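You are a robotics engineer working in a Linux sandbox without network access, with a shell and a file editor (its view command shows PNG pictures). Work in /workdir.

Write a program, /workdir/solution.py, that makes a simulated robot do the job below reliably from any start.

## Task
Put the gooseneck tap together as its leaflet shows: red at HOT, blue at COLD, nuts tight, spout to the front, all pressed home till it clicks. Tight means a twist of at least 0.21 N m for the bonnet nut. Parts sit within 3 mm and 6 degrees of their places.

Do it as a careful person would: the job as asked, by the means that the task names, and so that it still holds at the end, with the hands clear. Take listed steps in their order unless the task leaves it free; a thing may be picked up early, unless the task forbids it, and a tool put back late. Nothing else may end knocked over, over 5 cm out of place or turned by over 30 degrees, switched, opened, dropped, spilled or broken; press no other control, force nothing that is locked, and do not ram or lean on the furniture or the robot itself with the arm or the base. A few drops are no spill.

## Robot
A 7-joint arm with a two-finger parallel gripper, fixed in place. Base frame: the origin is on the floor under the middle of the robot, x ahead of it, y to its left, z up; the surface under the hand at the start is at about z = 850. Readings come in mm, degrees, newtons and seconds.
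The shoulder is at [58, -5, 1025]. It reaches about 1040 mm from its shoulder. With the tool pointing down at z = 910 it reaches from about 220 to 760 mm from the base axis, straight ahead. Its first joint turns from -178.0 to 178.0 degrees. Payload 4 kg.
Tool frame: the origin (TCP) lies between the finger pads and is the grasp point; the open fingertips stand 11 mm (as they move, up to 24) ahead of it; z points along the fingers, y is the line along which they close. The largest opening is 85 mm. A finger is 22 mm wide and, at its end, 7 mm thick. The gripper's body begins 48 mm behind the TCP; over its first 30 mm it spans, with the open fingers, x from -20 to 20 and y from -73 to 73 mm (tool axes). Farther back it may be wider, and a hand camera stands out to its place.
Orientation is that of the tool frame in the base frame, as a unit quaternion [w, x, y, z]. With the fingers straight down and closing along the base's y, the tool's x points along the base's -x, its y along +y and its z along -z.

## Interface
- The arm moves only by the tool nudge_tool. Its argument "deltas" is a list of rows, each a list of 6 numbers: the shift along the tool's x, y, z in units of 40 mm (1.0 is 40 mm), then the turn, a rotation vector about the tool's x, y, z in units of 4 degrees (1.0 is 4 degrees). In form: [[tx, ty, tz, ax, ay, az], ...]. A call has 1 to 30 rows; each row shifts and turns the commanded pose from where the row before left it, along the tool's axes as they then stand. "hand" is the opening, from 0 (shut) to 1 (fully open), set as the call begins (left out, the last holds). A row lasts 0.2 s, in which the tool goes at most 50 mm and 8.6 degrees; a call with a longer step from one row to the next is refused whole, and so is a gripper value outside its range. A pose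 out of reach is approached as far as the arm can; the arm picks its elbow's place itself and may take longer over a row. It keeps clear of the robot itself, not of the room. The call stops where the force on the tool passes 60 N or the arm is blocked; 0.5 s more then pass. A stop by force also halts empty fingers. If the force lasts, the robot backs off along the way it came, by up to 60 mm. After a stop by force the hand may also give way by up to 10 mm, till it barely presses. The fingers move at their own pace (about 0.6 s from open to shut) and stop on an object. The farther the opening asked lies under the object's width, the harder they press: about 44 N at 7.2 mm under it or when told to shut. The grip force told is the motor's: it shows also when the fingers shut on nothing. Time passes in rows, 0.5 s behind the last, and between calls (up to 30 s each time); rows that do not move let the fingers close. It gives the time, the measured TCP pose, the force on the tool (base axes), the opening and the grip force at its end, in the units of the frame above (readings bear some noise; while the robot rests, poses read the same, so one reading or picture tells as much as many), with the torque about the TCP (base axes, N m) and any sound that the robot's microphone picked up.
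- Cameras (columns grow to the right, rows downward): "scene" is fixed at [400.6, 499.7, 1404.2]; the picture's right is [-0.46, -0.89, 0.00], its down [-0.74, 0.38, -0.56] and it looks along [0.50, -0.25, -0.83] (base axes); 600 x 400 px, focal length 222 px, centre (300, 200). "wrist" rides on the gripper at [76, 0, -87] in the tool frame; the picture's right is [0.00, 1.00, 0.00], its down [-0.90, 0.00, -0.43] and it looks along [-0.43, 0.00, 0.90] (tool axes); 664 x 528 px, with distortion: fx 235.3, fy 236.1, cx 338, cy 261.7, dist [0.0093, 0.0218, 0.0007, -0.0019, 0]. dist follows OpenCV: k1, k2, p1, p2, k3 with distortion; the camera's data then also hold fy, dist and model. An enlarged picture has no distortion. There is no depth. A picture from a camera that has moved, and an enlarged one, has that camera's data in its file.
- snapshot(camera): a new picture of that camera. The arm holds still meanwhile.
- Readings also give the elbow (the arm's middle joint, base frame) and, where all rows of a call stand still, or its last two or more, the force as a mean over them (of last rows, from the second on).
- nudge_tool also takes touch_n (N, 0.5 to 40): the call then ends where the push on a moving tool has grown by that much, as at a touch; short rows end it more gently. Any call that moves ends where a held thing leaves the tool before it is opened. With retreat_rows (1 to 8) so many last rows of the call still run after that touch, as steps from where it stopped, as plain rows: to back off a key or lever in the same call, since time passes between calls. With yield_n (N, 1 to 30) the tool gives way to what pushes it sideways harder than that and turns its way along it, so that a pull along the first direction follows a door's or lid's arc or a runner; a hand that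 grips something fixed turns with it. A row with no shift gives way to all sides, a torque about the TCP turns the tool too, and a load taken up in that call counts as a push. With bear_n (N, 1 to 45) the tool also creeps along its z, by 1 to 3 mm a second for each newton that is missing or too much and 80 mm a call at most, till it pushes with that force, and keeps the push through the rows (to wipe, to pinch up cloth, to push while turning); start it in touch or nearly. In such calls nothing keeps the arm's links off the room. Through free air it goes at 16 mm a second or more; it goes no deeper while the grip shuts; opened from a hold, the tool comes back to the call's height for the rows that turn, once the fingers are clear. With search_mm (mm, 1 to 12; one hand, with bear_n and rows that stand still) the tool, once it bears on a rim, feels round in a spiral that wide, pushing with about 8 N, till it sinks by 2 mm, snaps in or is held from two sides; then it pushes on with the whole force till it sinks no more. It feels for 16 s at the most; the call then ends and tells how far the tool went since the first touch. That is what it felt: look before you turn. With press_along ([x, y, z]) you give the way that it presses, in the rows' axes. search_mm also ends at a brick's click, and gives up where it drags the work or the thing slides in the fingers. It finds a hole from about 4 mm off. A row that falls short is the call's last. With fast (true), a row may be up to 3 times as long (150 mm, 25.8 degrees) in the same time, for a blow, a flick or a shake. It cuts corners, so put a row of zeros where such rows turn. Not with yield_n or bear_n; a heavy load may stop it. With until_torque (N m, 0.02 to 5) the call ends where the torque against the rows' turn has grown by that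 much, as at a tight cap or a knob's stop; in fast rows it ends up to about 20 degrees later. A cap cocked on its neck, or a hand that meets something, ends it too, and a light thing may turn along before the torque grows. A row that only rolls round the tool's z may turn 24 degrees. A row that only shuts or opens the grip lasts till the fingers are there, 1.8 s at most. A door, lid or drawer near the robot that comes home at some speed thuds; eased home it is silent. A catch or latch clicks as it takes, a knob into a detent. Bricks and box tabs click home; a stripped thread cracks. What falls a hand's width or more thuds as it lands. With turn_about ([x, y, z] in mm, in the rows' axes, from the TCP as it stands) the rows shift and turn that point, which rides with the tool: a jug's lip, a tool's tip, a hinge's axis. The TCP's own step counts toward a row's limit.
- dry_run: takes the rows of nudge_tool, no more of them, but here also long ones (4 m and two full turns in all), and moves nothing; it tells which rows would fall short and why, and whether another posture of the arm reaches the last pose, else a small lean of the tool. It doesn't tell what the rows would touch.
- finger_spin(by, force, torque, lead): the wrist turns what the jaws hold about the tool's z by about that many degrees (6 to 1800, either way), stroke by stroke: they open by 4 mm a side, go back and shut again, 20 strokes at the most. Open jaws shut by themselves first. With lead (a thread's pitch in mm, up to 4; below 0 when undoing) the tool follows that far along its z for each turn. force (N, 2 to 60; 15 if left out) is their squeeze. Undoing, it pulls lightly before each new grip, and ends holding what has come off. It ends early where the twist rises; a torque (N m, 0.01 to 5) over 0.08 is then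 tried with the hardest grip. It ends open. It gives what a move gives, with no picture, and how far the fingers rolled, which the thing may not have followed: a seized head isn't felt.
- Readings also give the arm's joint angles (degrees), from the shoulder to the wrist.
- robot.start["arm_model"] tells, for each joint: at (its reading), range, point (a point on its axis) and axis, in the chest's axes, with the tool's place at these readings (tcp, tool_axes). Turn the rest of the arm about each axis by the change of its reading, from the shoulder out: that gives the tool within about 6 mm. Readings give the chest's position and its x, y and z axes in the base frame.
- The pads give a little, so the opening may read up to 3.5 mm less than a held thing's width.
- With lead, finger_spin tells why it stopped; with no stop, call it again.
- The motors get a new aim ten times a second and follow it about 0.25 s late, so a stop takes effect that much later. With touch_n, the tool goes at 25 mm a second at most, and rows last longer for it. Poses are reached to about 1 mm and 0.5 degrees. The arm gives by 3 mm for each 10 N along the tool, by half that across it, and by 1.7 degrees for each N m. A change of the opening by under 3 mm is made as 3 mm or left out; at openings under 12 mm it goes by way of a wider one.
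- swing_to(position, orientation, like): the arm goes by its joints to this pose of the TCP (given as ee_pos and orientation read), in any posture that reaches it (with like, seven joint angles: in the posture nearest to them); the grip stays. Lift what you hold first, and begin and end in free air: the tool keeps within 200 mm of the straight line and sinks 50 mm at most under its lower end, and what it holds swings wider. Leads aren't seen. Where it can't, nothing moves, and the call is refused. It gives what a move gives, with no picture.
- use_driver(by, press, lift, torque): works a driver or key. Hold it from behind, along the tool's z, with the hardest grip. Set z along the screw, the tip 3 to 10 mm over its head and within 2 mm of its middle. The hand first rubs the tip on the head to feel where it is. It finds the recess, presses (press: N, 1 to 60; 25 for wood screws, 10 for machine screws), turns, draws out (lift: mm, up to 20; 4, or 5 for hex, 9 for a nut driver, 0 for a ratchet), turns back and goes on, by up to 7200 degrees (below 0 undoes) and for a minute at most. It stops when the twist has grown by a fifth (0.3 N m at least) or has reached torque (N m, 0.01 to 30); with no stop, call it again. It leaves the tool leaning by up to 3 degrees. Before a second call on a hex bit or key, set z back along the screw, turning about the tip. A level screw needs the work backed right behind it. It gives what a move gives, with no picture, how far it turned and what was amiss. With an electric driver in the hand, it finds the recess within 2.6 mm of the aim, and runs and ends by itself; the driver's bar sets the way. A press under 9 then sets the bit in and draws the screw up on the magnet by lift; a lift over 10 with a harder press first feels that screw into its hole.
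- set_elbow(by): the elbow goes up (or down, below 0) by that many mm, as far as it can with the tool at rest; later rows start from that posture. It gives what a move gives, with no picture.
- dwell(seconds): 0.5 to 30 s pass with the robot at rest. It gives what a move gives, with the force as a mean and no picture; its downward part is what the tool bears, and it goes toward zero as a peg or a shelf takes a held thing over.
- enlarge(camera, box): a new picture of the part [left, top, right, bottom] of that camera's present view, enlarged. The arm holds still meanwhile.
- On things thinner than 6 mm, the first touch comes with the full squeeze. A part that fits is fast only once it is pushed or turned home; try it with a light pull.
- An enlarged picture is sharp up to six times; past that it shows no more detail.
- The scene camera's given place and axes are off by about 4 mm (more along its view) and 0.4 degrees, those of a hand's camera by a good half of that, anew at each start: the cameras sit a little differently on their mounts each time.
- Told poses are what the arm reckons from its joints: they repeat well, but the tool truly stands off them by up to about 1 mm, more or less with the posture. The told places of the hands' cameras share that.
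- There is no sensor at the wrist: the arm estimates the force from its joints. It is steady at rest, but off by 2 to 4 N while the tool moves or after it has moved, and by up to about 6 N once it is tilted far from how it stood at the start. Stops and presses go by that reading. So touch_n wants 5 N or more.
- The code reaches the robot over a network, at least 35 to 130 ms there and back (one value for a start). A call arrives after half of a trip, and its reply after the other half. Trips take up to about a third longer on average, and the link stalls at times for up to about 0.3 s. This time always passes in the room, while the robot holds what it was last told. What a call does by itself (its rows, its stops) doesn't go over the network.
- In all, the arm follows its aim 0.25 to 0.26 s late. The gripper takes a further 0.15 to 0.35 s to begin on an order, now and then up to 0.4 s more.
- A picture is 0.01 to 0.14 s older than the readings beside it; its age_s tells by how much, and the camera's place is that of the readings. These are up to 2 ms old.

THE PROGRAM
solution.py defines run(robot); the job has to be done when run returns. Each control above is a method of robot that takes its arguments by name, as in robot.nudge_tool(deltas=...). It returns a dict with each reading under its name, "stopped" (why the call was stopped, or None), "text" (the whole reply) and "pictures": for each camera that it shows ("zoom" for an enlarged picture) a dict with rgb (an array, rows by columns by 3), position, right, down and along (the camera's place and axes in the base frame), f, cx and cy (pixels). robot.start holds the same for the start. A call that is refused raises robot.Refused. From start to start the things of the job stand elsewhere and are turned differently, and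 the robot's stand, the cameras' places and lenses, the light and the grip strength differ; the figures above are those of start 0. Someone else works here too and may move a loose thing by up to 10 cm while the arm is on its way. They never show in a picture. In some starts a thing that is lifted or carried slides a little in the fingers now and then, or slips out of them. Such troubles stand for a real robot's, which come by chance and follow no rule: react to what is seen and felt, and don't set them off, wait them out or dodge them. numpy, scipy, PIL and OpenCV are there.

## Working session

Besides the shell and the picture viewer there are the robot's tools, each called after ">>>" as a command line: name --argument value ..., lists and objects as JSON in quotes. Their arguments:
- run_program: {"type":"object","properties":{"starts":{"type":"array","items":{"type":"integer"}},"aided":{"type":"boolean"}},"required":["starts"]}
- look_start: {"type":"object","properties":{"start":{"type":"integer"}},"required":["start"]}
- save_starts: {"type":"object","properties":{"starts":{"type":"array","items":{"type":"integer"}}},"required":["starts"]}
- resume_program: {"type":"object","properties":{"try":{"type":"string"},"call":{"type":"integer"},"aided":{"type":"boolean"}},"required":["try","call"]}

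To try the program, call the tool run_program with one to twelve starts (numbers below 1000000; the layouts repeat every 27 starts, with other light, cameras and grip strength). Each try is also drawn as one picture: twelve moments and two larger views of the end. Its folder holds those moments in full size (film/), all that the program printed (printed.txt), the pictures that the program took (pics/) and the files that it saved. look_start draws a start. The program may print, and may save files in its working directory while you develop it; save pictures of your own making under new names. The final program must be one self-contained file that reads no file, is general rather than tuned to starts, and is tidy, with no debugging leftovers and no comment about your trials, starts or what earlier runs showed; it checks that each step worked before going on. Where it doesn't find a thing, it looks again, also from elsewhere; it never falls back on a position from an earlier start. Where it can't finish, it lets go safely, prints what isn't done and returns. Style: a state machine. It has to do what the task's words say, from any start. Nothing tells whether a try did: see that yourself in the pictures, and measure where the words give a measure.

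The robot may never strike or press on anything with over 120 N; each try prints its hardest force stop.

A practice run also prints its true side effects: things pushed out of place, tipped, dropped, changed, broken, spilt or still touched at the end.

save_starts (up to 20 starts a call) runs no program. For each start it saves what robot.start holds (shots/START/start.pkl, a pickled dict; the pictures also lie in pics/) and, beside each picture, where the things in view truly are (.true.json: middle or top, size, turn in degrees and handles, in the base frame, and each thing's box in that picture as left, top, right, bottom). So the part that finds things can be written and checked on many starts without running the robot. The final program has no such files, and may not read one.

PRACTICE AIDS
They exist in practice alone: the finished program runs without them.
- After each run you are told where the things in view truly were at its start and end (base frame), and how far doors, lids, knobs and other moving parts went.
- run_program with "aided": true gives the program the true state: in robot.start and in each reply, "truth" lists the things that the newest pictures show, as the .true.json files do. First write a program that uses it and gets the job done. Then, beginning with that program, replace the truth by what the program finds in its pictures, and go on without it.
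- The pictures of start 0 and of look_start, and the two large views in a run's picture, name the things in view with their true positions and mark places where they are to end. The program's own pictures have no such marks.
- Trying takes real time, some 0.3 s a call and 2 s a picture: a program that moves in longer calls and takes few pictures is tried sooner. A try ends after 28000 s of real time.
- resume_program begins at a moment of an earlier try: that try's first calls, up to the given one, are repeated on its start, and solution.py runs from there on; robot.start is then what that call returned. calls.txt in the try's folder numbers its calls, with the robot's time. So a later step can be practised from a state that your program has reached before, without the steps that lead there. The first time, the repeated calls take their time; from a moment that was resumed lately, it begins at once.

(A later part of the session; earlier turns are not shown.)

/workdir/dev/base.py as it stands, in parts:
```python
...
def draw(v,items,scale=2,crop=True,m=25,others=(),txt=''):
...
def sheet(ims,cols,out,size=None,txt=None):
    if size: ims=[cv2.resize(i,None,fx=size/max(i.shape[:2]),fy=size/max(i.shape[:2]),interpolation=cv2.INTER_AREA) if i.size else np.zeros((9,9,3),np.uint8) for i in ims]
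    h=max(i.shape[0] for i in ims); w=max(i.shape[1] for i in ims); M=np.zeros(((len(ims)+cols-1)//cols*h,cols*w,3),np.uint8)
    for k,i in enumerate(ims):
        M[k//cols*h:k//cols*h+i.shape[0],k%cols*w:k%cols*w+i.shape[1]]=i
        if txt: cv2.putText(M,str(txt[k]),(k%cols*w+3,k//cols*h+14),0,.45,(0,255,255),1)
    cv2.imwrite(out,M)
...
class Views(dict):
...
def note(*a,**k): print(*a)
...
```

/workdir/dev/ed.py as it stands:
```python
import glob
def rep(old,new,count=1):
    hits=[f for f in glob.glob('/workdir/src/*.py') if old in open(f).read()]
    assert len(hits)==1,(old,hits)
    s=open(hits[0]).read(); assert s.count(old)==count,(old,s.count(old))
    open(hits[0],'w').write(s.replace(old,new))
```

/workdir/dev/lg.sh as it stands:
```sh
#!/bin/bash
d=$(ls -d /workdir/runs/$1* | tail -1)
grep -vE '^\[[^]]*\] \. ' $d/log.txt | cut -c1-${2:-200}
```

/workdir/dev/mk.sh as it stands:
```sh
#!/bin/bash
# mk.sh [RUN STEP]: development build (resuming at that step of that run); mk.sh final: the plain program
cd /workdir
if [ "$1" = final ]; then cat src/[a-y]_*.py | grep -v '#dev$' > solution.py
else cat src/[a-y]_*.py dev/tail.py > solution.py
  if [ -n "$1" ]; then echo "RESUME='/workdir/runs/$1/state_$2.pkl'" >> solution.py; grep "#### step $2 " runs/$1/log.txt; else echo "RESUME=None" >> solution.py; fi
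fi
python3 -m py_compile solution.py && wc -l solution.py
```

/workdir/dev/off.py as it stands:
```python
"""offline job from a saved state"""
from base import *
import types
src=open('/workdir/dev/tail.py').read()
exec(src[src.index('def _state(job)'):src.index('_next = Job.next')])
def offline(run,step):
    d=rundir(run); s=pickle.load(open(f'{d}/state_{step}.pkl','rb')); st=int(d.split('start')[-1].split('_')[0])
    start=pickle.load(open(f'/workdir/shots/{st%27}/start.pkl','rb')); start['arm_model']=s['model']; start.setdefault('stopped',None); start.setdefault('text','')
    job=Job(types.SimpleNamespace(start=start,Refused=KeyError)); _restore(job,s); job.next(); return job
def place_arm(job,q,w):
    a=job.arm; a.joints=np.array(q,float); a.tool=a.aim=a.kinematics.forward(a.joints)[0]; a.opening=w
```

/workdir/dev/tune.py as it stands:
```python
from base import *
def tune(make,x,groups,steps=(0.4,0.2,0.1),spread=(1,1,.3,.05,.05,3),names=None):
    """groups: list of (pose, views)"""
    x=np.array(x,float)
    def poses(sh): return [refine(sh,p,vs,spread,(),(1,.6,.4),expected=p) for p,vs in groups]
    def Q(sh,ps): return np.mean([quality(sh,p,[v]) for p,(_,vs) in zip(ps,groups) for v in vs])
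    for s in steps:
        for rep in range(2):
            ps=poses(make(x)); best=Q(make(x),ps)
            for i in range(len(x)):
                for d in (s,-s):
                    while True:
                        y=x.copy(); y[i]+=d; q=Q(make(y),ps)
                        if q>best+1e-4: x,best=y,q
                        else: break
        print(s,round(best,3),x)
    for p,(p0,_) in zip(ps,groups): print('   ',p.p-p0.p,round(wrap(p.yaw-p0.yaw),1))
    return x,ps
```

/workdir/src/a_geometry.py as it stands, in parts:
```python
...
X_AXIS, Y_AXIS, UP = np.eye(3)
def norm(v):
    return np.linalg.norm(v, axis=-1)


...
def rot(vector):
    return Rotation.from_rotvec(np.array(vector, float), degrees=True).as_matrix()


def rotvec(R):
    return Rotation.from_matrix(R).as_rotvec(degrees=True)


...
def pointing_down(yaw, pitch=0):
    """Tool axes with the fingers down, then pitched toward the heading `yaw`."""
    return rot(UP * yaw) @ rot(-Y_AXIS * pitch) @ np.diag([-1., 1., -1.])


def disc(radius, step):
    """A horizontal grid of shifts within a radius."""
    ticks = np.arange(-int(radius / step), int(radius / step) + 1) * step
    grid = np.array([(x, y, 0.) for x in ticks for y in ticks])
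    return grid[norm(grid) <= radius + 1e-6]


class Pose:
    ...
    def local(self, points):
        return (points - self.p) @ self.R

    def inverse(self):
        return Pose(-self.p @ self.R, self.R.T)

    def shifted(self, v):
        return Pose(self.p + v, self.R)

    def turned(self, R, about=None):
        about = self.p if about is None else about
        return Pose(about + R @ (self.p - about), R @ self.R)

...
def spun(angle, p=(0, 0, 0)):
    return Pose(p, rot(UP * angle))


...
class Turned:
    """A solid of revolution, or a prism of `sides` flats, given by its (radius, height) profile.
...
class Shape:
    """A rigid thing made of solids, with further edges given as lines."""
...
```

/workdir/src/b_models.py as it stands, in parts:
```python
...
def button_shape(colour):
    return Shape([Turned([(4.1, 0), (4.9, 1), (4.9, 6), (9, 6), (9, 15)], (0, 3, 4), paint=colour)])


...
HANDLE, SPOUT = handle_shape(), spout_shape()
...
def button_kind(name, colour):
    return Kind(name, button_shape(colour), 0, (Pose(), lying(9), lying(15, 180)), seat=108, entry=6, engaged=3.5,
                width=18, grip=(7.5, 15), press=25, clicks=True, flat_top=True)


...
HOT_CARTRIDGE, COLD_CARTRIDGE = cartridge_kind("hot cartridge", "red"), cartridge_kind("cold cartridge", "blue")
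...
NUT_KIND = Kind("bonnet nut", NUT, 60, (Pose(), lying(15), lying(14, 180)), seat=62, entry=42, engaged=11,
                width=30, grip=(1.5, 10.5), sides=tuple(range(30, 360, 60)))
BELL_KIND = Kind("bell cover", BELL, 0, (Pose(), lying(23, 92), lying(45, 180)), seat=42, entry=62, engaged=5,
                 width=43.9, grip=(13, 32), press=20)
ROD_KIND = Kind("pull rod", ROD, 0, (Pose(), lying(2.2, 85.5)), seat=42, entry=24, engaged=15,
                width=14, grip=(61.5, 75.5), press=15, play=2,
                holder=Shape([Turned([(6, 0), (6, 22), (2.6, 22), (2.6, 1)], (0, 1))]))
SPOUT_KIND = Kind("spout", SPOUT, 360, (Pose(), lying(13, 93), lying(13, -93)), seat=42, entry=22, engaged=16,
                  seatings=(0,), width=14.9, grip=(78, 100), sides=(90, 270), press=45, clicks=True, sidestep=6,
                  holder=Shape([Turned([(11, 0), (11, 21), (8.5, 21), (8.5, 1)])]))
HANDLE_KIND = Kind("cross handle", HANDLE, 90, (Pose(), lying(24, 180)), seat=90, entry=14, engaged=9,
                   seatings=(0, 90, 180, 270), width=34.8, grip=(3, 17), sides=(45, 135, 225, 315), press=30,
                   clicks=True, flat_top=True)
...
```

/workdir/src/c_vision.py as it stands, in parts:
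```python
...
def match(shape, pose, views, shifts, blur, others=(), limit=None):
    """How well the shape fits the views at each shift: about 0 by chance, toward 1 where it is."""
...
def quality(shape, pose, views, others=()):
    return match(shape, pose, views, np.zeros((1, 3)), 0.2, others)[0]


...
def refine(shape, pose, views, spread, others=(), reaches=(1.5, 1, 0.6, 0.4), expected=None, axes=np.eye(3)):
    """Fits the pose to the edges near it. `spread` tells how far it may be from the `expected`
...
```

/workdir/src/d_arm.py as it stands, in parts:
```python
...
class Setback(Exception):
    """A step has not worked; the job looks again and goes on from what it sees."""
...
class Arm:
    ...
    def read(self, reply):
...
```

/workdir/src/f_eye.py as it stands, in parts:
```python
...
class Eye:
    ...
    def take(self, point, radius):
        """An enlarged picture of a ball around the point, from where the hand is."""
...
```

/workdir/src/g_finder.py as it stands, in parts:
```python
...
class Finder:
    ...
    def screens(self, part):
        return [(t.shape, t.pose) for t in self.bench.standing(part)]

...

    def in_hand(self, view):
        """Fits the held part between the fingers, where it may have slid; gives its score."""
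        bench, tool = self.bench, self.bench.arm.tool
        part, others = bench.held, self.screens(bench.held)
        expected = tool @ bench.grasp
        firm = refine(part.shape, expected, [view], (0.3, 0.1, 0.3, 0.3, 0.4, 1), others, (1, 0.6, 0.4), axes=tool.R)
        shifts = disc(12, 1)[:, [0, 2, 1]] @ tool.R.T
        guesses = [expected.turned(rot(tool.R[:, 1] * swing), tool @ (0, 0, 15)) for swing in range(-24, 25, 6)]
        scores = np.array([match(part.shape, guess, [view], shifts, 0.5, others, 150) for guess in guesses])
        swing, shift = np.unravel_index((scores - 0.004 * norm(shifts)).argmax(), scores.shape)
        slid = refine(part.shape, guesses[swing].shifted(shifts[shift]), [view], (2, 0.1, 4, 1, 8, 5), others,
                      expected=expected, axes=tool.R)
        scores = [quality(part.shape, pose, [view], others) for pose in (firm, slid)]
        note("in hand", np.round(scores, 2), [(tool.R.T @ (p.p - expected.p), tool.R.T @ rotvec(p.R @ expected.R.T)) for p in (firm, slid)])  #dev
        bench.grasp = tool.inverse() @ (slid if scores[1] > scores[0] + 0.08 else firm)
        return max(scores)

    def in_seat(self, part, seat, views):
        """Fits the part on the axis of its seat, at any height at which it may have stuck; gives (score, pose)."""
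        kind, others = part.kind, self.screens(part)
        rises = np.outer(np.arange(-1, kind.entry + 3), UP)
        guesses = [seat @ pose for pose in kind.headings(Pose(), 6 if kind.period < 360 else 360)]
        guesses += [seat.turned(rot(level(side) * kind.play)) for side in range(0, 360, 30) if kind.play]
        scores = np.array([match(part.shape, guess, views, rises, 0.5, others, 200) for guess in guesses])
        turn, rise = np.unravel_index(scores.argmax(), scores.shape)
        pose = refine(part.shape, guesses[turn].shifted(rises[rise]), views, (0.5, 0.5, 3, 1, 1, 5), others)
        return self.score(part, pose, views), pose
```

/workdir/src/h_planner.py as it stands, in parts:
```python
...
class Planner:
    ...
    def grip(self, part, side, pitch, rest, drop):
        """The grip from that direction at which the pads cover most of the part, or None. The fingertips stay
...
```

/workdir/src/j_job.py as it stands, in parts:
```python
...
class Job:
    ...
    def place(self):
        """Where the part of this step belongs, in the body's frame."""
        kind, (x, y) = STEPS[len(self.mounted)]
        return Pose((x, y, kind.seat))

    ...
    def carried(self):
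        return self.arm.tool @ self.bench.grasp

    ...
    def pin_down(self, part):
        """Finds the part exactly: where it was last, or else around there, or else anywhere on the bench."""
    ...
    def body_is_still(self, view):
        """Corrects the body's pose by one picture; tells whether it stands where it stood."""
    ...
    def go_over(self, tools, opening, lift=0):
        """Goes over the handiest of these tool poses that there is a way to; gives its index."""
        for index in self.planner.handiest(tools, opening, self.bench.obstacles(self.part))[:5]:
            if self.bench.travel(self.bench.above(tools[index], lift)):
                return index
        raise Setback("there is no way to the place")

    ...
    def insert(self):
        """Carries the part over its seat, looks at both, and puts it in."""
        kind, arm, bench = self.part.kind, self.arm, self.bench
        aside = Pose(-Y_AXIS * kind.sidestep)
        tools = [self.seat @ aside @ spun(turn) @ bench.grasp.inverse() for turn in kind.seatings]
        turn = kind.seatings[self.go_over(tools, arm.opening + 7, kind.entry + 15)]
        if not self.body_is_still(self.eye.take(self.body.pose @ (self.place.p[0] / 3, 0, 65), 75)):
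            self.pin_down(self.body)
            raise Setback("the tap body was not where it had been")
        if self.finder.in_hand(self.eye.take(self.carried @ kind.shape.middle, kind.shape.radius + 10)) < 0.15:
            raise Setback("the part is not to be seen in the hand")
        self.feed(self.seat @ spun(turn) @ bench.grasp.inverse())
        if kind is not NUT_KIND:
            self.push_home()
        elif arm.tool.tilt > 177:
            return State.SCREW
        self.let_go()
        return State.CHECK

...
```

View /workdir/dev/m1.png

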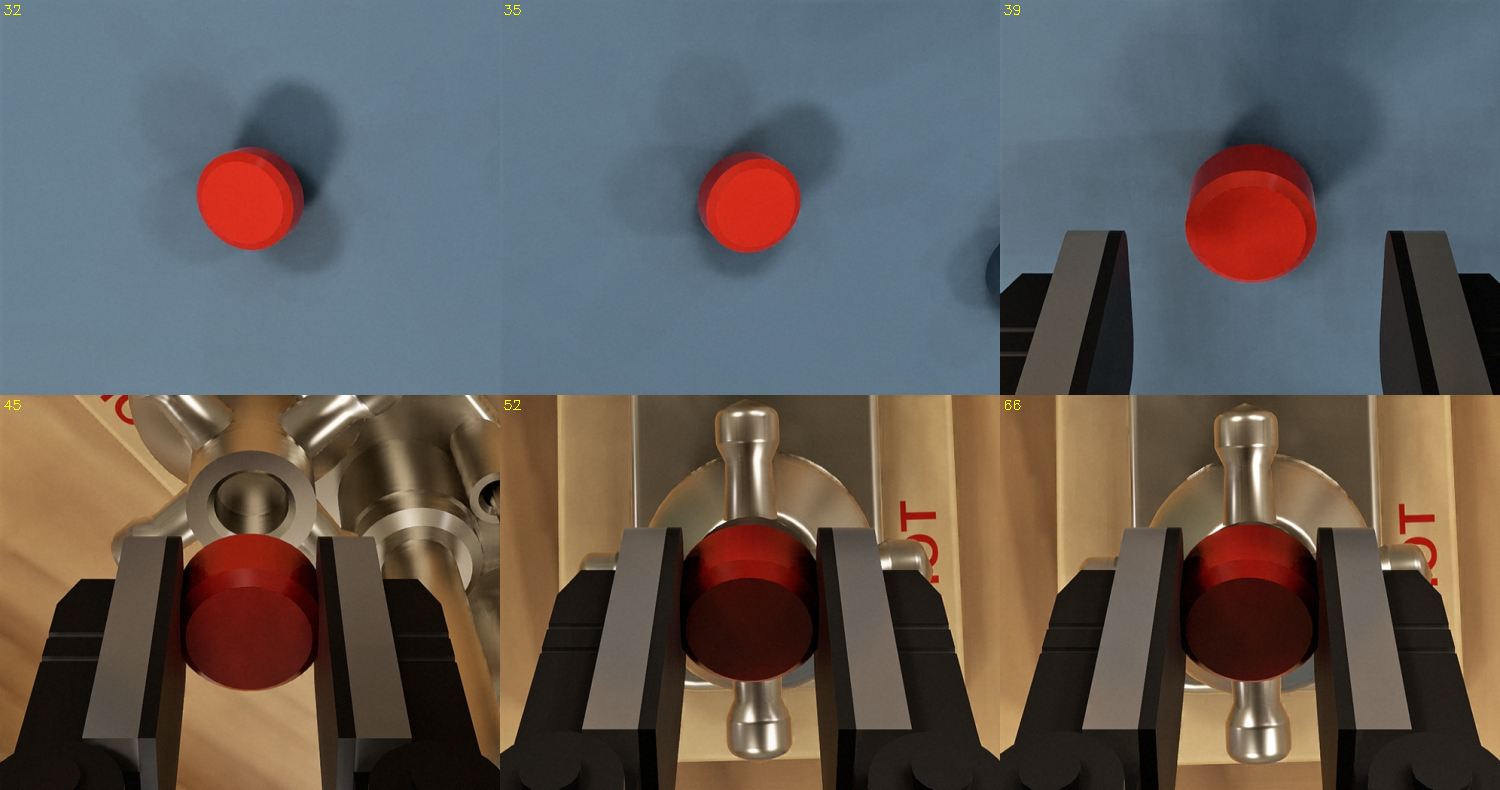

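```bash
cd /workdir/dev; cat > b1.py <<'E'
from tune import *
V=Views('016')
def button(x):
    h0,h1,r,H=x
    return Shape([Turned([(4.1,0),(4.9,1),(4.9,h0),(9,h0),(9,h1),(r,H)],(0,3,4,5))])
x,ps=tune(button,[6,13,7.6,15],[(Pose((523,-254,855)),[V[32],V[35],V[39]])],spread=(1,1,.02,.05,.05,1))
sh=button(x)
ims=[draw(V[n],[(sh,ps[0])],4,m=40) for n in (32,35,39)]
# lying cold button in any view
p=np.array([619,-60,859.]); c=[]
for run in ('016','014_start22'):
    W=Views(run)
    for n,(v,f) in W.info.items():
        cam=Pose(*v['camera']); q=cam.local(p); uv=v['c']+v['f']*q[:2]/q[2]
        if q[2]>0 and 30<uv[0]<630 and 30<uv[1]<480: c.append((v['f']/q[2],run,n,uv))
c.sort(key=lambda a:-a[0]); print([(round(a[0],1),a[1],a[2]) for a in c[:9]])
for s,run,n,uv in c[:9]:
    im=Views(run)[n].rgb; r=int(17*s); u,v=uv.astype(int); ims.append(cv2.resize(im[max(v-r,0):v+r,max(u-r,0):u+r,::-1],(380,380),interpolation=cv2.INTER_CUBIC))
sheet(ims,4,'m1.png',380)
E
python3 b1.py
```

```text
0.4 0.792 [ 6.4 13.8  7.6 15.8]
0.2 0.799 [ 6.2 13.8  7.6 15.8]
0.1 0.811 [ 6.3 13.8  7.5 15.4]
    [ 0.11 -0.12 -0.  ] -0.0
[(np.float64(2.1), '014_start22', 302), (np.float64(2.0), '014_start22', 354), (np.float64(1.9), '014_start22', 326), (np.float64(1.8), '014_start22', 364), (np.float64(1.4), '014_start22', 95), (np.float64(1.4), '014_start22', 138), (np.float64(1.4), '014_start22', 186), (np.float64(1.2), '014_start22', 111), (np.float64(1.2), '014_start22', 8)]
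```

View /workdir/dev/m1.png

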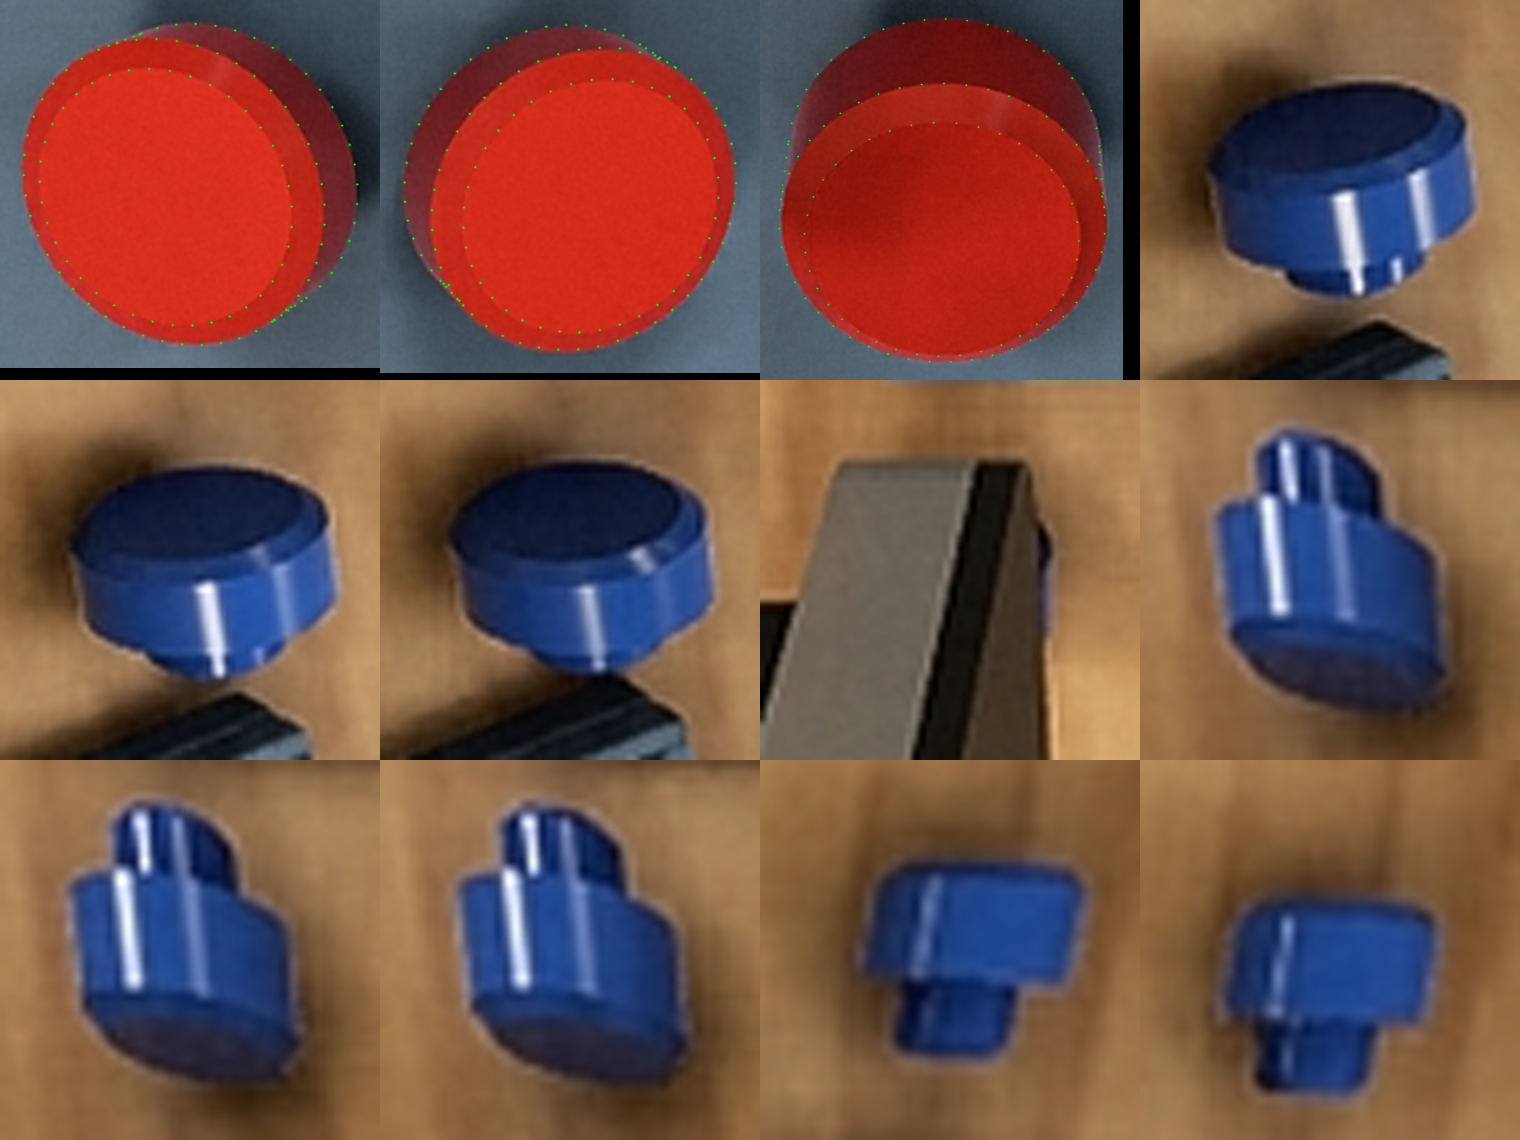

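```bash
cd /workdir/dev; python3 - <<'E'
from ed import rep
rep("[(4.1, 0), (4.9, 1), (4.9, 6), (9, 6), (9, 15)], (0, 3, 4), paint=colour)","[(4.1, 0), (4.9, 1), (4.9, 6), (9, 6), (9, 13.5), (7.5, 15)], (0, 3, 4, 5), paint=colour)")
rep("width=18, grip=(7.5, 15)","width=18, grip=(7.3, 13.5)")
s=open('/workdir/src/g_finder.py').read()
a=s.index('    def in_hand'); b=s.index('    def in_seat')
s=s[:a]+'''    def in_hand(self, view):
        """Fits the held part between the fingers; gives its score. The part is taken to have slid,
        or even to have swung, only where that fits clearly better."""
        bench, tool = self.bench, self.bench.arm.tool
        shape, others, expected = bench.held.shape, self.screens(bench.held), tool @ bench.grasp
        shifts, swings = disc(12, 1)[:, [0, 2, 1]] @ tool.R.T, (0, -6, 6, -12, 12, -18, 18, -25, 25)
        guesses = [expected.turned(rot(tool.R[:, 1] * swing), tool @ (0, 0, 15)) for swing in swings]
        scores = np.array([match(shape, guess, [view], shifts, 0.5, others, 150) for guess in guesses])
        scores -= 0.004 * norm(shifts)
        swing, shift = np.unravel_index(scores.argmax(), scores.shape)
        trials = [(expected, (0.3, 0.1, 0.3, 0.1, 0.2, 1), 0),
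                  (expected.shifted(shifts[scores[0].argmax()]), (2, 0.1, 4, 0.1, 0.3, 4), 0.07),
                  (guesses[swing].shifted(shifts[shift]), (2, 0.1, 4, 0.3, 8, 5), 0.15)]
        fits = []
        for pose, spread, handicap in trials:
            pose = refine(shape, pose, [view], spread, others, (1, 0.6, 0.4), expected, tool.R)
            fits.append((quality(shape, pose, [view], others) - handicap, pose))
        note("in hand", [(round(s, 2), (tool.R.T @ (p.p - expected.p)).round(1), (tool.R.T @ rotvec(p.R @ expected.R.T)).round(1)) for s, p in fits])  #dev
        score, pose = max(fits, key=lambda f: f[0])
        bench.grasp = tool.inverse() @ pose
        return score

'''+s[b:]
open('/workdir/src/g_finder.py','w').write(s)
rep("""        tools = [self.seat @ aside @ spun(turn) @ bench.grasp.inverse() for turn in kind.seatings]
        turn = kind.seatings[self.go_over(tools, arm.opening + 7, kind.entry + 15)]
        if not self.body_is_still(self.eye.take(self.body.pose @ (self.place.p[0] / 3, 0, 65), 75)):
            self.pin_down(self.body)
            raise Setback("the tap body was not where it had been")
        if self.finder.in_hand(self.eye.take(self.carried @ kind.shape.middle, kind.shape.radius + 10)) < 0.15:
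            raise Setback("the part is not to be seen in the hand")
""","""        for _ in range(3):
            tools = [self.seat @ aside @ spun(turn) @ bench.grasp.inverse() for turn in kind.seatings]
            turn = kind.seatings[self.go_over(tools, arm.opening + 7, kind.entry + 15)]
            if self.finder.in_hand(self.eye.take(self.carried @ kind.shape.middle, kind.shape.radius + 10)) < 0.15:
                raise Setback("the part is not to be seen in the hand")
            if self.carried.tilt < 3:
                break
        if not self.body_is_still(self.eye.take(self.body.pose @ (self.place.p[0] / 3, 0, 65), 75)):
            self.pin_down(self.body)
            raise Setback("the tap body was not where it had been")
""")
E
cd ..; dev/mk.sh 014_start22 9
```

```text
[416 1288s] #### step 9 after call 416
1746 solution.py
```

>>> resume_program --try "014_start22" --call 416

```text
start 22: the program ran to its end; ended at 1250 s after 107 calls; force stops 0; side effects: none; picture: runs/017_start22/film.png
truly, at the start (base frame, mm): tap body middle [504.0, 100.0, 885.0], turned 81.0 degrees; hot cartridge middle [387.0, 342.0, 886.0], turned 134.0 degrees; bell cover middle [518.0, 378.0, 877.0], turned 159.0 degrees; cold cartridge middle [365.0, 176.0, 881.0], turned 81.0 degrees; bell cover middle [408.0, 493.0, 877.0], turned -100.0 degrees; drain pull rod middle [461.0, 460.0, 894.0], turned -90.0 degrees; bonnet nut middle [500.0, 315.0, 862.0], turned -90.0 degrees; cross handle middle [448.0, -311.0, 867.0], turned 13.0 degrees; hot button middle [523.0, -254.0, 862.0], turned 56.0 degrees; bonnet nut middle [509.0, 437.0, 862.0], turned 91.0 degrees; cross handle middle [397.0, -207.0, 867.0], turned 13.0 degrees;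 cold button middle [619.0, -60.0, 859.0], turned -3.0 degrees; gooseneck spout middle [578.0, -194.0, 924.0], turned 0.0 degrees; tap trim tray middle [500.0, -210.0, 863.0], turned -90.0 degrees; gooseneck tap leaflet middle [765.0, 90.0, 983.0], turned -90.0 degrees
truly, at the end (base frame, mm): tap body middle [504.0, 100.0, 885.0], turned 80.0 degrees; bell cover middle [512.0, 150.0, 914.0], turned 160.0 degrees; bell cover middle [496.0, 49.0, 914.0], turned -64.0 degrees; drain pull rod middle [483.0, 105.0, 931.0], turned -90.0 degrees; cross handle middle [513.0, 150.0, 952.0], turned -98.0 degrees; hot button middle [496.0, 50.0, 966.0], turned 76.0 degrees; cross handle middle [496.0, 50.0, 952.0], turned -99.0 degrees; cold button middle [512.0, 150.0, 966.0], turned -137.0 degrees; gooseneck spout middle [536.0, 94.0, 962.0], turned 80.0 degrees; gooseneck tap leaflet middle [765.0, 90.0, 983.0], turned -90.0 degrees; tap trim tray middle [500.0, -210.0, 863.0], turned -90.0 degrees
truly, parts that move: ultrasonic cleaner lid turns from 0 (shut) to 105 (open) degrees: -0 at the start, -0 to -0 on the way, -0 at the end; saturday lid of the weekly pill box turns from 0 (shut) to 120 (open) degrees: -0 at the start, -0 to -0 on the way, -0 at the end; friday lid of the weekly pill box turns from 0 (shut) to 120 (open) degrees: -0 at the start, -0 to -0 on the way, -0 at the end; thursday lid of the weekly pill box turns from 0 (shut) to 120 (open) degrees: -0 at the start, -0 to -0 on the way, -0 at the end; wednesday lid of the weekly pill box turns from 0 (shut) to 120 (open) degrees: -0 at the start, -0 to -0 on the way, -0 at the end; tuesday lid of the weekly pill box turns from 0 (shut) to 120 (open) degrees: -0 at the start, -0 to -0 on the way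, -0 at the end
The tap is put together.
```

```bash
cd /workdir; dev/lg.sh 017 240 | grep -v '==' | tail -n +2; grep picture runs/017_start22/log.txt | awk '{print $1}' | tr '\n' ' '
```

```text
[5 7s] confirm cross handle 0.65 [448.2 -311.1 867.2] 12.9 0.0 | truth off [0.2 -0.1 0.2] yaw 13.0 tilt 0
[7 10s] plan 6 [0. 0. 26.3] 45 0 47.8 None
[9 12s] hover 0.64 [0.02 -0.14 -0.01]
[15 31s] in hand [(0.16, ([-0.1, -0.1, -0.]), ([-0., 0., 1.2])), (0.11, ([3.5, 0., -2.5]), ([0., -0., -0.7])), (0.07, ([-0.6, -0., -0.7]), ([-0.1, -6.1, 0.9]))]
[16 33s] body 0.53 0.54 [0. 0. 0.] [0.01 -0.4 0.] 0.2
[19 40s] touch at gap 2.0 [-0.38 -0.3 2.01]
[21 46s] pressed to gap -2.4 [0.17 -0.74 -2.38] 1
[29 63s] confirm tap body 0.54 [519.8 97.1 939.9] 80.5 0.0 | truth off [15.8 -2.9 54.9] yaw 81.0 tilt 0
[29 64s] check 0.5 [0.11 -0.18 0.21] 0.2 1.1 True False
[29 64s] #### step 10 after call 29
[34 79s] confirm hot button 0.81 [523.3 -254.1 862.5] -0.0 0.0 | truth off [0.3 -0.1 0.5] yaw 56.0 tilt 0
[37 85s] plan 22 [0. 0. 31.81] 20 0 31 None
[39 87s] hover 0.85 [0.05 0.16 -0.]
[44 97s] in hand [(0.73, ([0.1, 0.1, 0.2]), ([0., 0., 0.])), (0.67, ([0., 0.1, 0.3]), ([0., 0.1, 0.1])), (0.58, ([0.1, 0.1, 0.3]), ([0.1, 0.2, 0.]))]
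[45 99s] body 0.45 0.5 [1. 0. 0.] [0.47 0.18 0.] 0.13
[48 105s] touch at gap 1.5 [-0.05 0.06 1.48]
[50 112s] pressed to gap 0.3 [-0.12 0.42 0.29] 1
[58 133s] confirm tap body 0.5 [520. 97.1 939.9] 80.4 0.0 | truth off [16. -2.9 54.9] yaw 81.0 tilt 0
[58 133s] check 0.72 [-0.01 0.05 0.4] 0.1 0.0 True False
[58 133s] #### step 11 after call 58
[74 159s] find cold button [(0.61, ([620., -61., 859.]), 90), (0.53, ([619., -59., 861.]), 180), (0.53, ([620., -60., 857.]), 0)]
[78 173s] confirm cold button 0.73 [619.5 -60.6 858.8] 87.1 90.0 | truth off [0.5 -0.6 -0.2] yaw -3.0 tilt 90
[80 179s] plan 109 [-18.53 0. 22.81] 0 80 31 None
[82 182s] hover 0.78 [0.06 0.21 0.]
[88 202s] in hand [(0.68, ([-0.1, 0.3, -0.1]), ([0., -0., -0.5])), (0.61, ([-0.1, 0.2, -0.1]), ([0., -0.1, -0.7])), (0.53, ([-0., 0.2, -0.1]), ([0., -0.3, -0.7]))]
[89 204s] body 0.51 0.49 [1. -1. 0.] [0.3 0.1 0.] -0.03
[92 212s] touch at gap 3.6 [0.46 -0.03 3.56]
[94 256s] touch at gap 1.2 [0.58 0.61 1.24]
[95 259s] pressed to gap 0.4 [0.52 0.41 0.36] 1
[103 278s] confirm tap body 0.52 [520.3 97.1 939.9] 80.5 0.0 | truth off [16.3 -2.9 54.9] yaw 81.0 tilt 0
[103 278s] check 0.77 [-0.01 0.02 0.56] 0.4 0.0 True False
[103 278s] #### step 12 after call 103
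[107 291s] confirm tap body 0.53 [520.1 97.1 939.9] 80.4 0.0 | truth off [16.1 -2.9 54.9] yaw 81.0 tilt 0
[107 291s] finished
[2 [5 [9 [15 [16 [27 [29 [31 [34 [39 [44 [45 [56 [58 [60 [62 [64 [66 [68 [70 [72 [74 [76 [78 [82 [88 [89 [100 [103 [105 [107 
```

View /workdir/runs/017_start22/film.png

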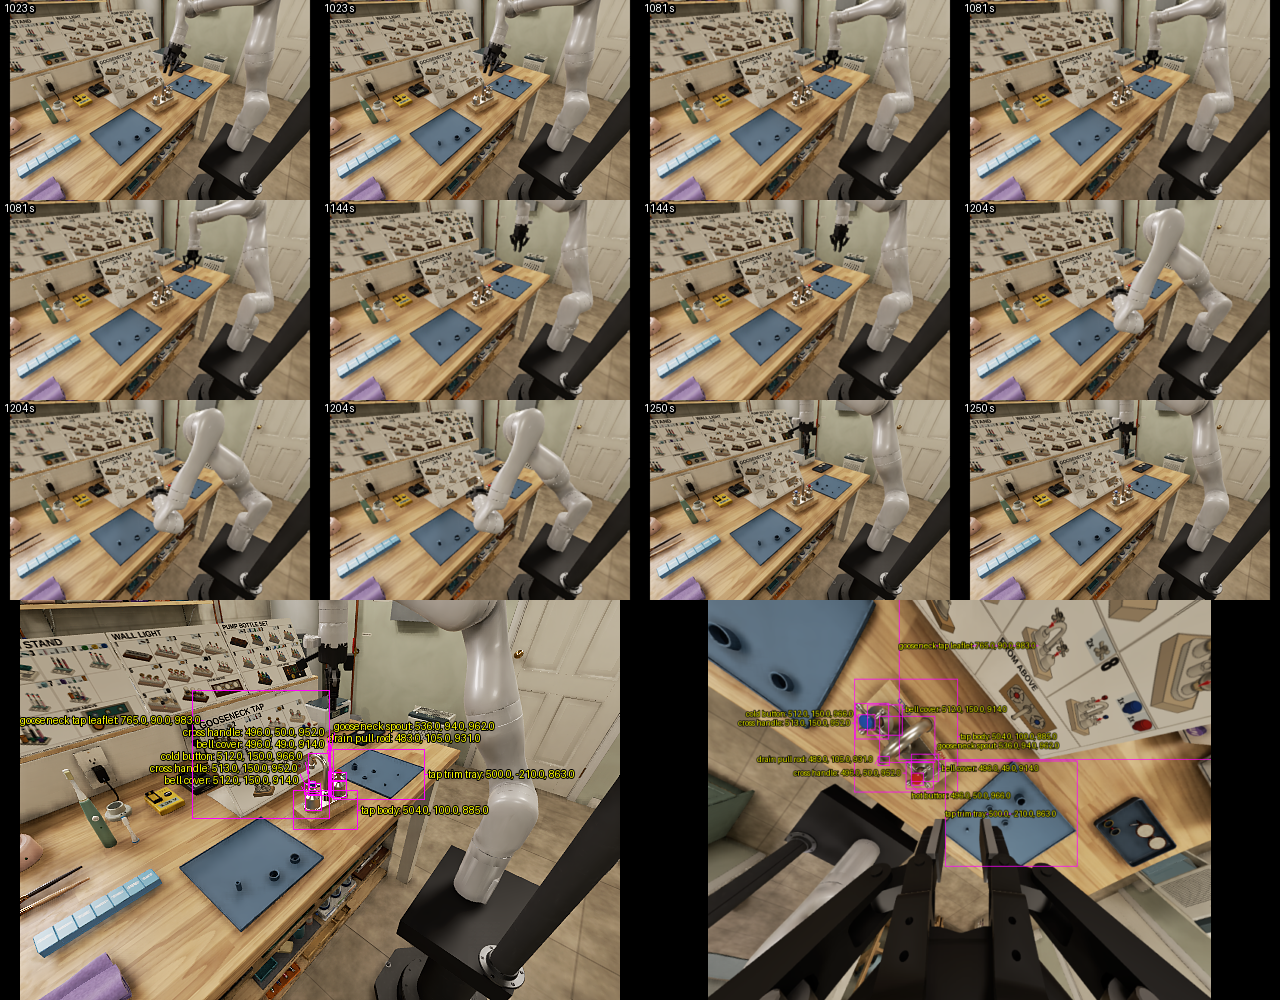

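```bash
cd /workdir/dev; cat > ih.py <<'E'
from base import *
def inhand(run,n,shape,grip,ims):
    v=Views(run)[n]; tool=v.tool; expected=tool@grip.inverse()
    shifts=disc(12,.5)[:,[0,2,1]]@tool.R.T; out=[]
    for sw in range(-24,25,3):
        g=expected.turned(rot(tool.R[:,1]*sw),tool@(0,0,15)); sc=match(shape,g,[v],shifts,.3,(),150); i=sc.argmax()
        p=refine(shape,g.shifted(shifts[i]),[v],(2,.3,4,1,8,5),(),(1,.6,.4),None,tool.R)
        out.append((quality(shape,p,[v]),sw,p))
    out.sort(key=lambda o:-o[0])
    for q,sw,p in out[:4]: print(round(q,2),sw,tool.R.T@(p.p-expected.p),tool.R.T@rotvec(p.R@expected.R.T))
    ims+= [draw(v,[(shape,expected)],1.5,crop=False),draw(v,[(shape,out[0][2])],1.5,crop=False)]
if __name__=='__main__':
    ims=[]
    inhand('017',15,HANDLE,Pose((0,0,26.3),pointing_down(45)),ims)
    sheet(ims,2,'m1.png')
E
python3 ih.py; grep -E '^\[(1[0-6]) ' ../runs/017_start22/log.txt | cut -c1-200 | grep -v picture
```

```text
0.24 -21 [-2.85 -0.29 -5.96] [ -0.68 -20.45   1.14]
0.22 9 [-1.78 -0.15  6.05] [-0.67  8.94  0.01]
0.22 0 [-4.38 -0.16  6.31] [-0.63 -0.87  1.01]
0.21 -15 [ 2.77  0.29 -9.14] [ -0.92 -13.91  -1.32]
[10 14s] . nudge_ {deltas: 10, touch_n: 8} p=[448.3 -311.4 881.2] yaw=58 tilt=0.1 F=[0.7 -1.2 -1.] M=[0.24 0.18 -0.13] w=47.5/0.0 q=[-29 35 16 91 -11 56 -74] 
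[11 16s] . nudge_ {deltas: 2, hand: 0.0} p=[448.3 -311.6 881.5] yaw=57 tilt=0.1 F=[0.8 -1.2 -1.3] M=[0.23 0.19 -0.1] w=34.8/45.4 q=[-28 35 16 91 -11 56 -74] 
[12 18s] . nudge_ {deltas: 7} p=[448.1 -311.3 964.5] yaw=57 tilt=0.1 F=[0.7 -0.9 -2.5] M=[0.25 0.19 -0.06] w=34.8/45.3 q=[-28 30 18 83 -9 68 -76] 
[12 18s] == INSERT cross handle
[13 26s] . nudge_ {deltas: 30} p=[495.7 28.4 1084.8] yaw=-120 tilt=0.1 F=[-1.8 0.1 -0.8] M=[0.01 -0.06 -0.03] w=34.8/45.4 q=[-13 19 -24 78 8 85 49] 
[14 30s] . nudge_ {deltas: 15} p=[512.4 150.4 994.2] yaw=-55 tilt=0.1 F=[0. -1.1 -1.3] M=[0.16 0.02 -0.05] w=34.3/44.7 q=[-5 30 -37 83 18 74 91] 
[15 31s] in hand [(0.16, ([-0.1, -0.1, -0.]), ([-0., 0., 1.2])), (0.11, ([3.5, 0., -2.5]), ([0., -0., -0.7])), (0.07, ([-0.6, -0., -0.7]), ([-0.1, -6.1, 0.9]))]
[16 33s] body 0.53 0.54 [0. 0. 0.] [0.01 -0.4 0.] 0.2
```

View /workdir/dev/m1.png

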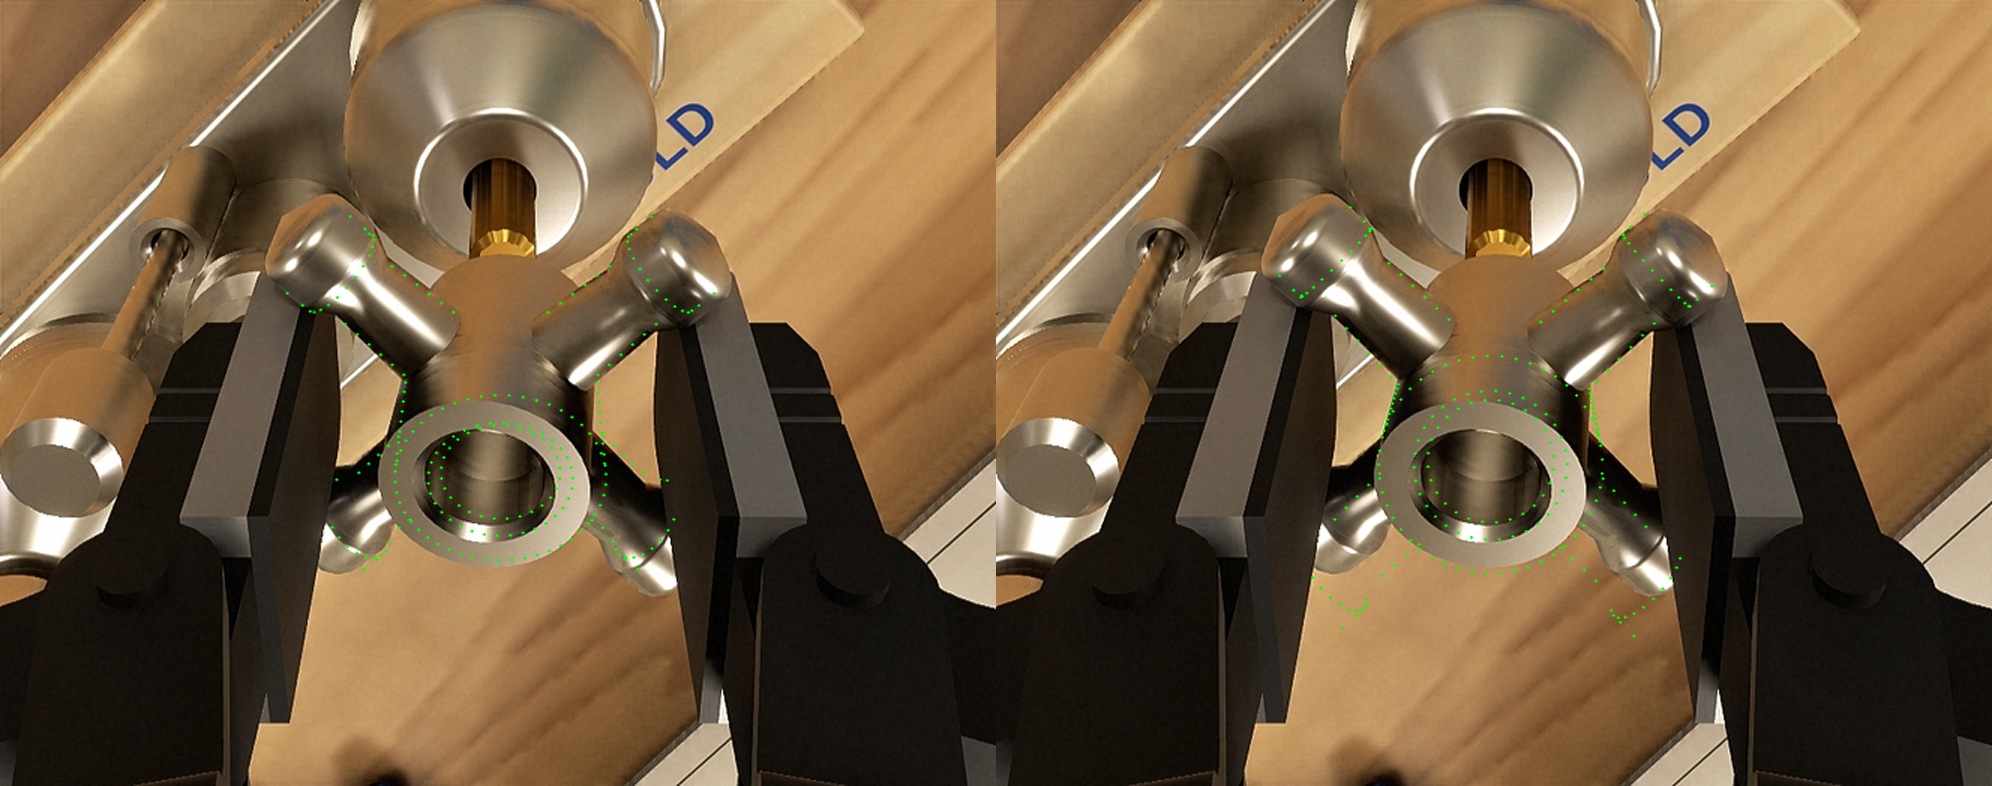

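```bash
cd /workdir/dev; python3 - <<'E'
from ed import rep
rep("""        shape, others, expected = bench.held.shape, self.screens(bench.held), tool @ bench.grasp
        shifts, swings = disc(12, 1)[:, [0, 2, 1]] @ tool.R.T, (0, -6, 6, -12, 12, -18, 18, -25, 25)
        guesses = [expected.turned(rot(tool.R[:, 1] * swing), tool @ (0, 0, 15)) for swing in swings]
""","""        shape, others, expected = bench.held.shape, self.screens(bench.held), tool @ bench.grasp
        shifts, pivot = disc(10, 1)[:, [0, 2, 1]] @ tool.R.T, expected @ (UP * np.mean(bench.held.kind.grip))
        swings = itertools.product((0, -3, 3, -6, 6), (0, -5, 5, -10, 10, -16, 16), (0,))
        guesses = [expected.turned(rot(tool.R @ swing), pivot) for swing in swings]
""")
rep("(2, 0.1, 4, 0.3, 8, 5), 0.15)","(2, 0.6, 4, 3, 8, 5), 0.15)")
E
cat > ih2.py <<'E'
from off import *
def test(run,step,n,kind,grip,prev=None):
    job=offline(prev or run,step); v=Views(run)[n]; job.arm.tool=v.tool
    job.bench.held=job.part; job.part.shape=job.part.kind.shape; job.bench.grasp=grip.inverse(); v.screens.append((kind.shape,v.tool@job.bench.grasp))
    print(kind.name,end=' '); t=time.time(); job.finder.in_hand(v)
    return draw(v,[(kind.shape,v.tool@job.bench.grasp)],1.2,crop=False)
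G=lambda h,y: Pose((0,0,h),pointing_down(y))
note=lambda *a: print(str(a[1]).replace('np.float64','').replace('array','').replace(' ',''))
import base; base.note=note
test('017',9,15,HANDLE_KIND,G(26.3,45)); test('016',9,16,HANDLE_KIND,G(26.3,45))
R='014_start22'
test(R,0,60,HOT_CARTRIDGE,G(62.47,-240)); test(R,1,206,COLD_CARTRIDGE,G(62.47,-20)); test(R,2,234,NUT_KIND,G(25.24,-90)); test(R,3,261,NUT_KIND,G(25.24,90))
test(R,4,290,BELL_KIND,G(35.16,0)); test(R,5,316,BELL_KIND,G(35.16,0)); test(R,6,344,ROD_KIND,G(85.99,0)); test(R,7,372,SPOUT_KIND,G(102.47,90)); test(R,8,401,HANDLE_KIND,G(26.3,135))
E
python3 ih2.py
```

```text
cross handle [((0.16),([-0.1,-0.2,-0.1]),([-0.1,0.,0.9])),((0.08),([2.4,-0.,-1.7]),([0.,-0.1,-0.1])),((0.47),([0.6,0.7,-1.4]),([-5.3,0.6,-0.2]))]
cross handle [((0.64),([0.1,-0.4,-0.1]),([-0.1,-0.1,-0.])),((0.58),([0.5,-0.4,-0.5]),([-0.1,-0.,0.1])),((0.51),([0.6,-0.2,-0.6]),([-0.8,0.1,-0.3]))]
hot cartridge [((0.46),([0.4,-0.1,0.3]),([-0.,-0.1,0.7])),((0.61),([-0.8,-0.1,2.6]),([-0.1,-0.,2.6])),((0.57),([-0.8,-0.1,2.7]),([-0.1,0.1,2.5]))]
cold cartridge [((0.6),([0.3,0.,-0.1]),([0.,0.1,0.4])),((0.57),([0.5,0.,-0.5]),([0.,0.,3.4])),((0.46),([0.3,0.,0.5]),([-0.1,0.6,3.9]))]
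bonnet nut [((0.18),([-0.1,-0.1,0.1]),([-0.,0.,-1.3])),((0.68),([-0.2,-0.4,-3.2]),([-0.1,-0.2,-0.2])),((0.6),([-0.3,-0.5,-3.2]),([-0.4,-0.7,-0.]))]
bonnet nut [((0.77),([-0.3,0.2,0.8]),([0.,0.,0.2])),((0.75),([-0.9,0.2,1.7]),([0.,-0.2,0.2])),((0.67),([-1.,0.3,1.7]),([-0.2,-0.5,0.]))]
bell cover [((0.67),([-0.,-0.1,-0.1]),([-0.1,-0.,-0.])),((0.63),([-0.6,-0.,0.4]),([-0.,-0.1,-0.1])),((0.55),([-1.3,0.2,0.4]),([-0.6,-1.2,-0.]))]
bell cover [((0.66),([0.,-0.,-0.1]),([0.,-0.1,-0.])),((0.6),([-0.1,-0.,0.]),([-0.,-0.1,-0.])),((0.52),([-0.5,-0.3,0.1]),([0.4,-0.5,0.]))]
pull rod [((0.75),([-0.3,-0.,-0.4]),([-0.1,0.2,0.])),((0.69),([0.2,-0.,-1.1]),([-0.1,0.1,0.2])),((0.61),([0.8,0.,-1.2]),([-0.1,0.5,0.]))]
spout [((0.63),([-0.2,-0.,0.5]),([-0.1,0.,0.4])),((0.61),([-1.5,-0.,2.]),([-0.,-0.,0.3])),((0.46),([-2.3,-0.4,0.8]),([0.1,-0.6,0.3]))]
cross handle [((0.62),([0.1,-0.1,0.1]),([-0.1,-0.,0.5])),((0.55),([0.4,-0.1,-0.]),([-0.1,0.1,1.])),((0.53),([0.6,0.6,-0.1]),([-2.1,0.6,-0.4]))]
```

```bash
cd /workdir; dev/mk.sh
```

```text
1747 solution.py
```

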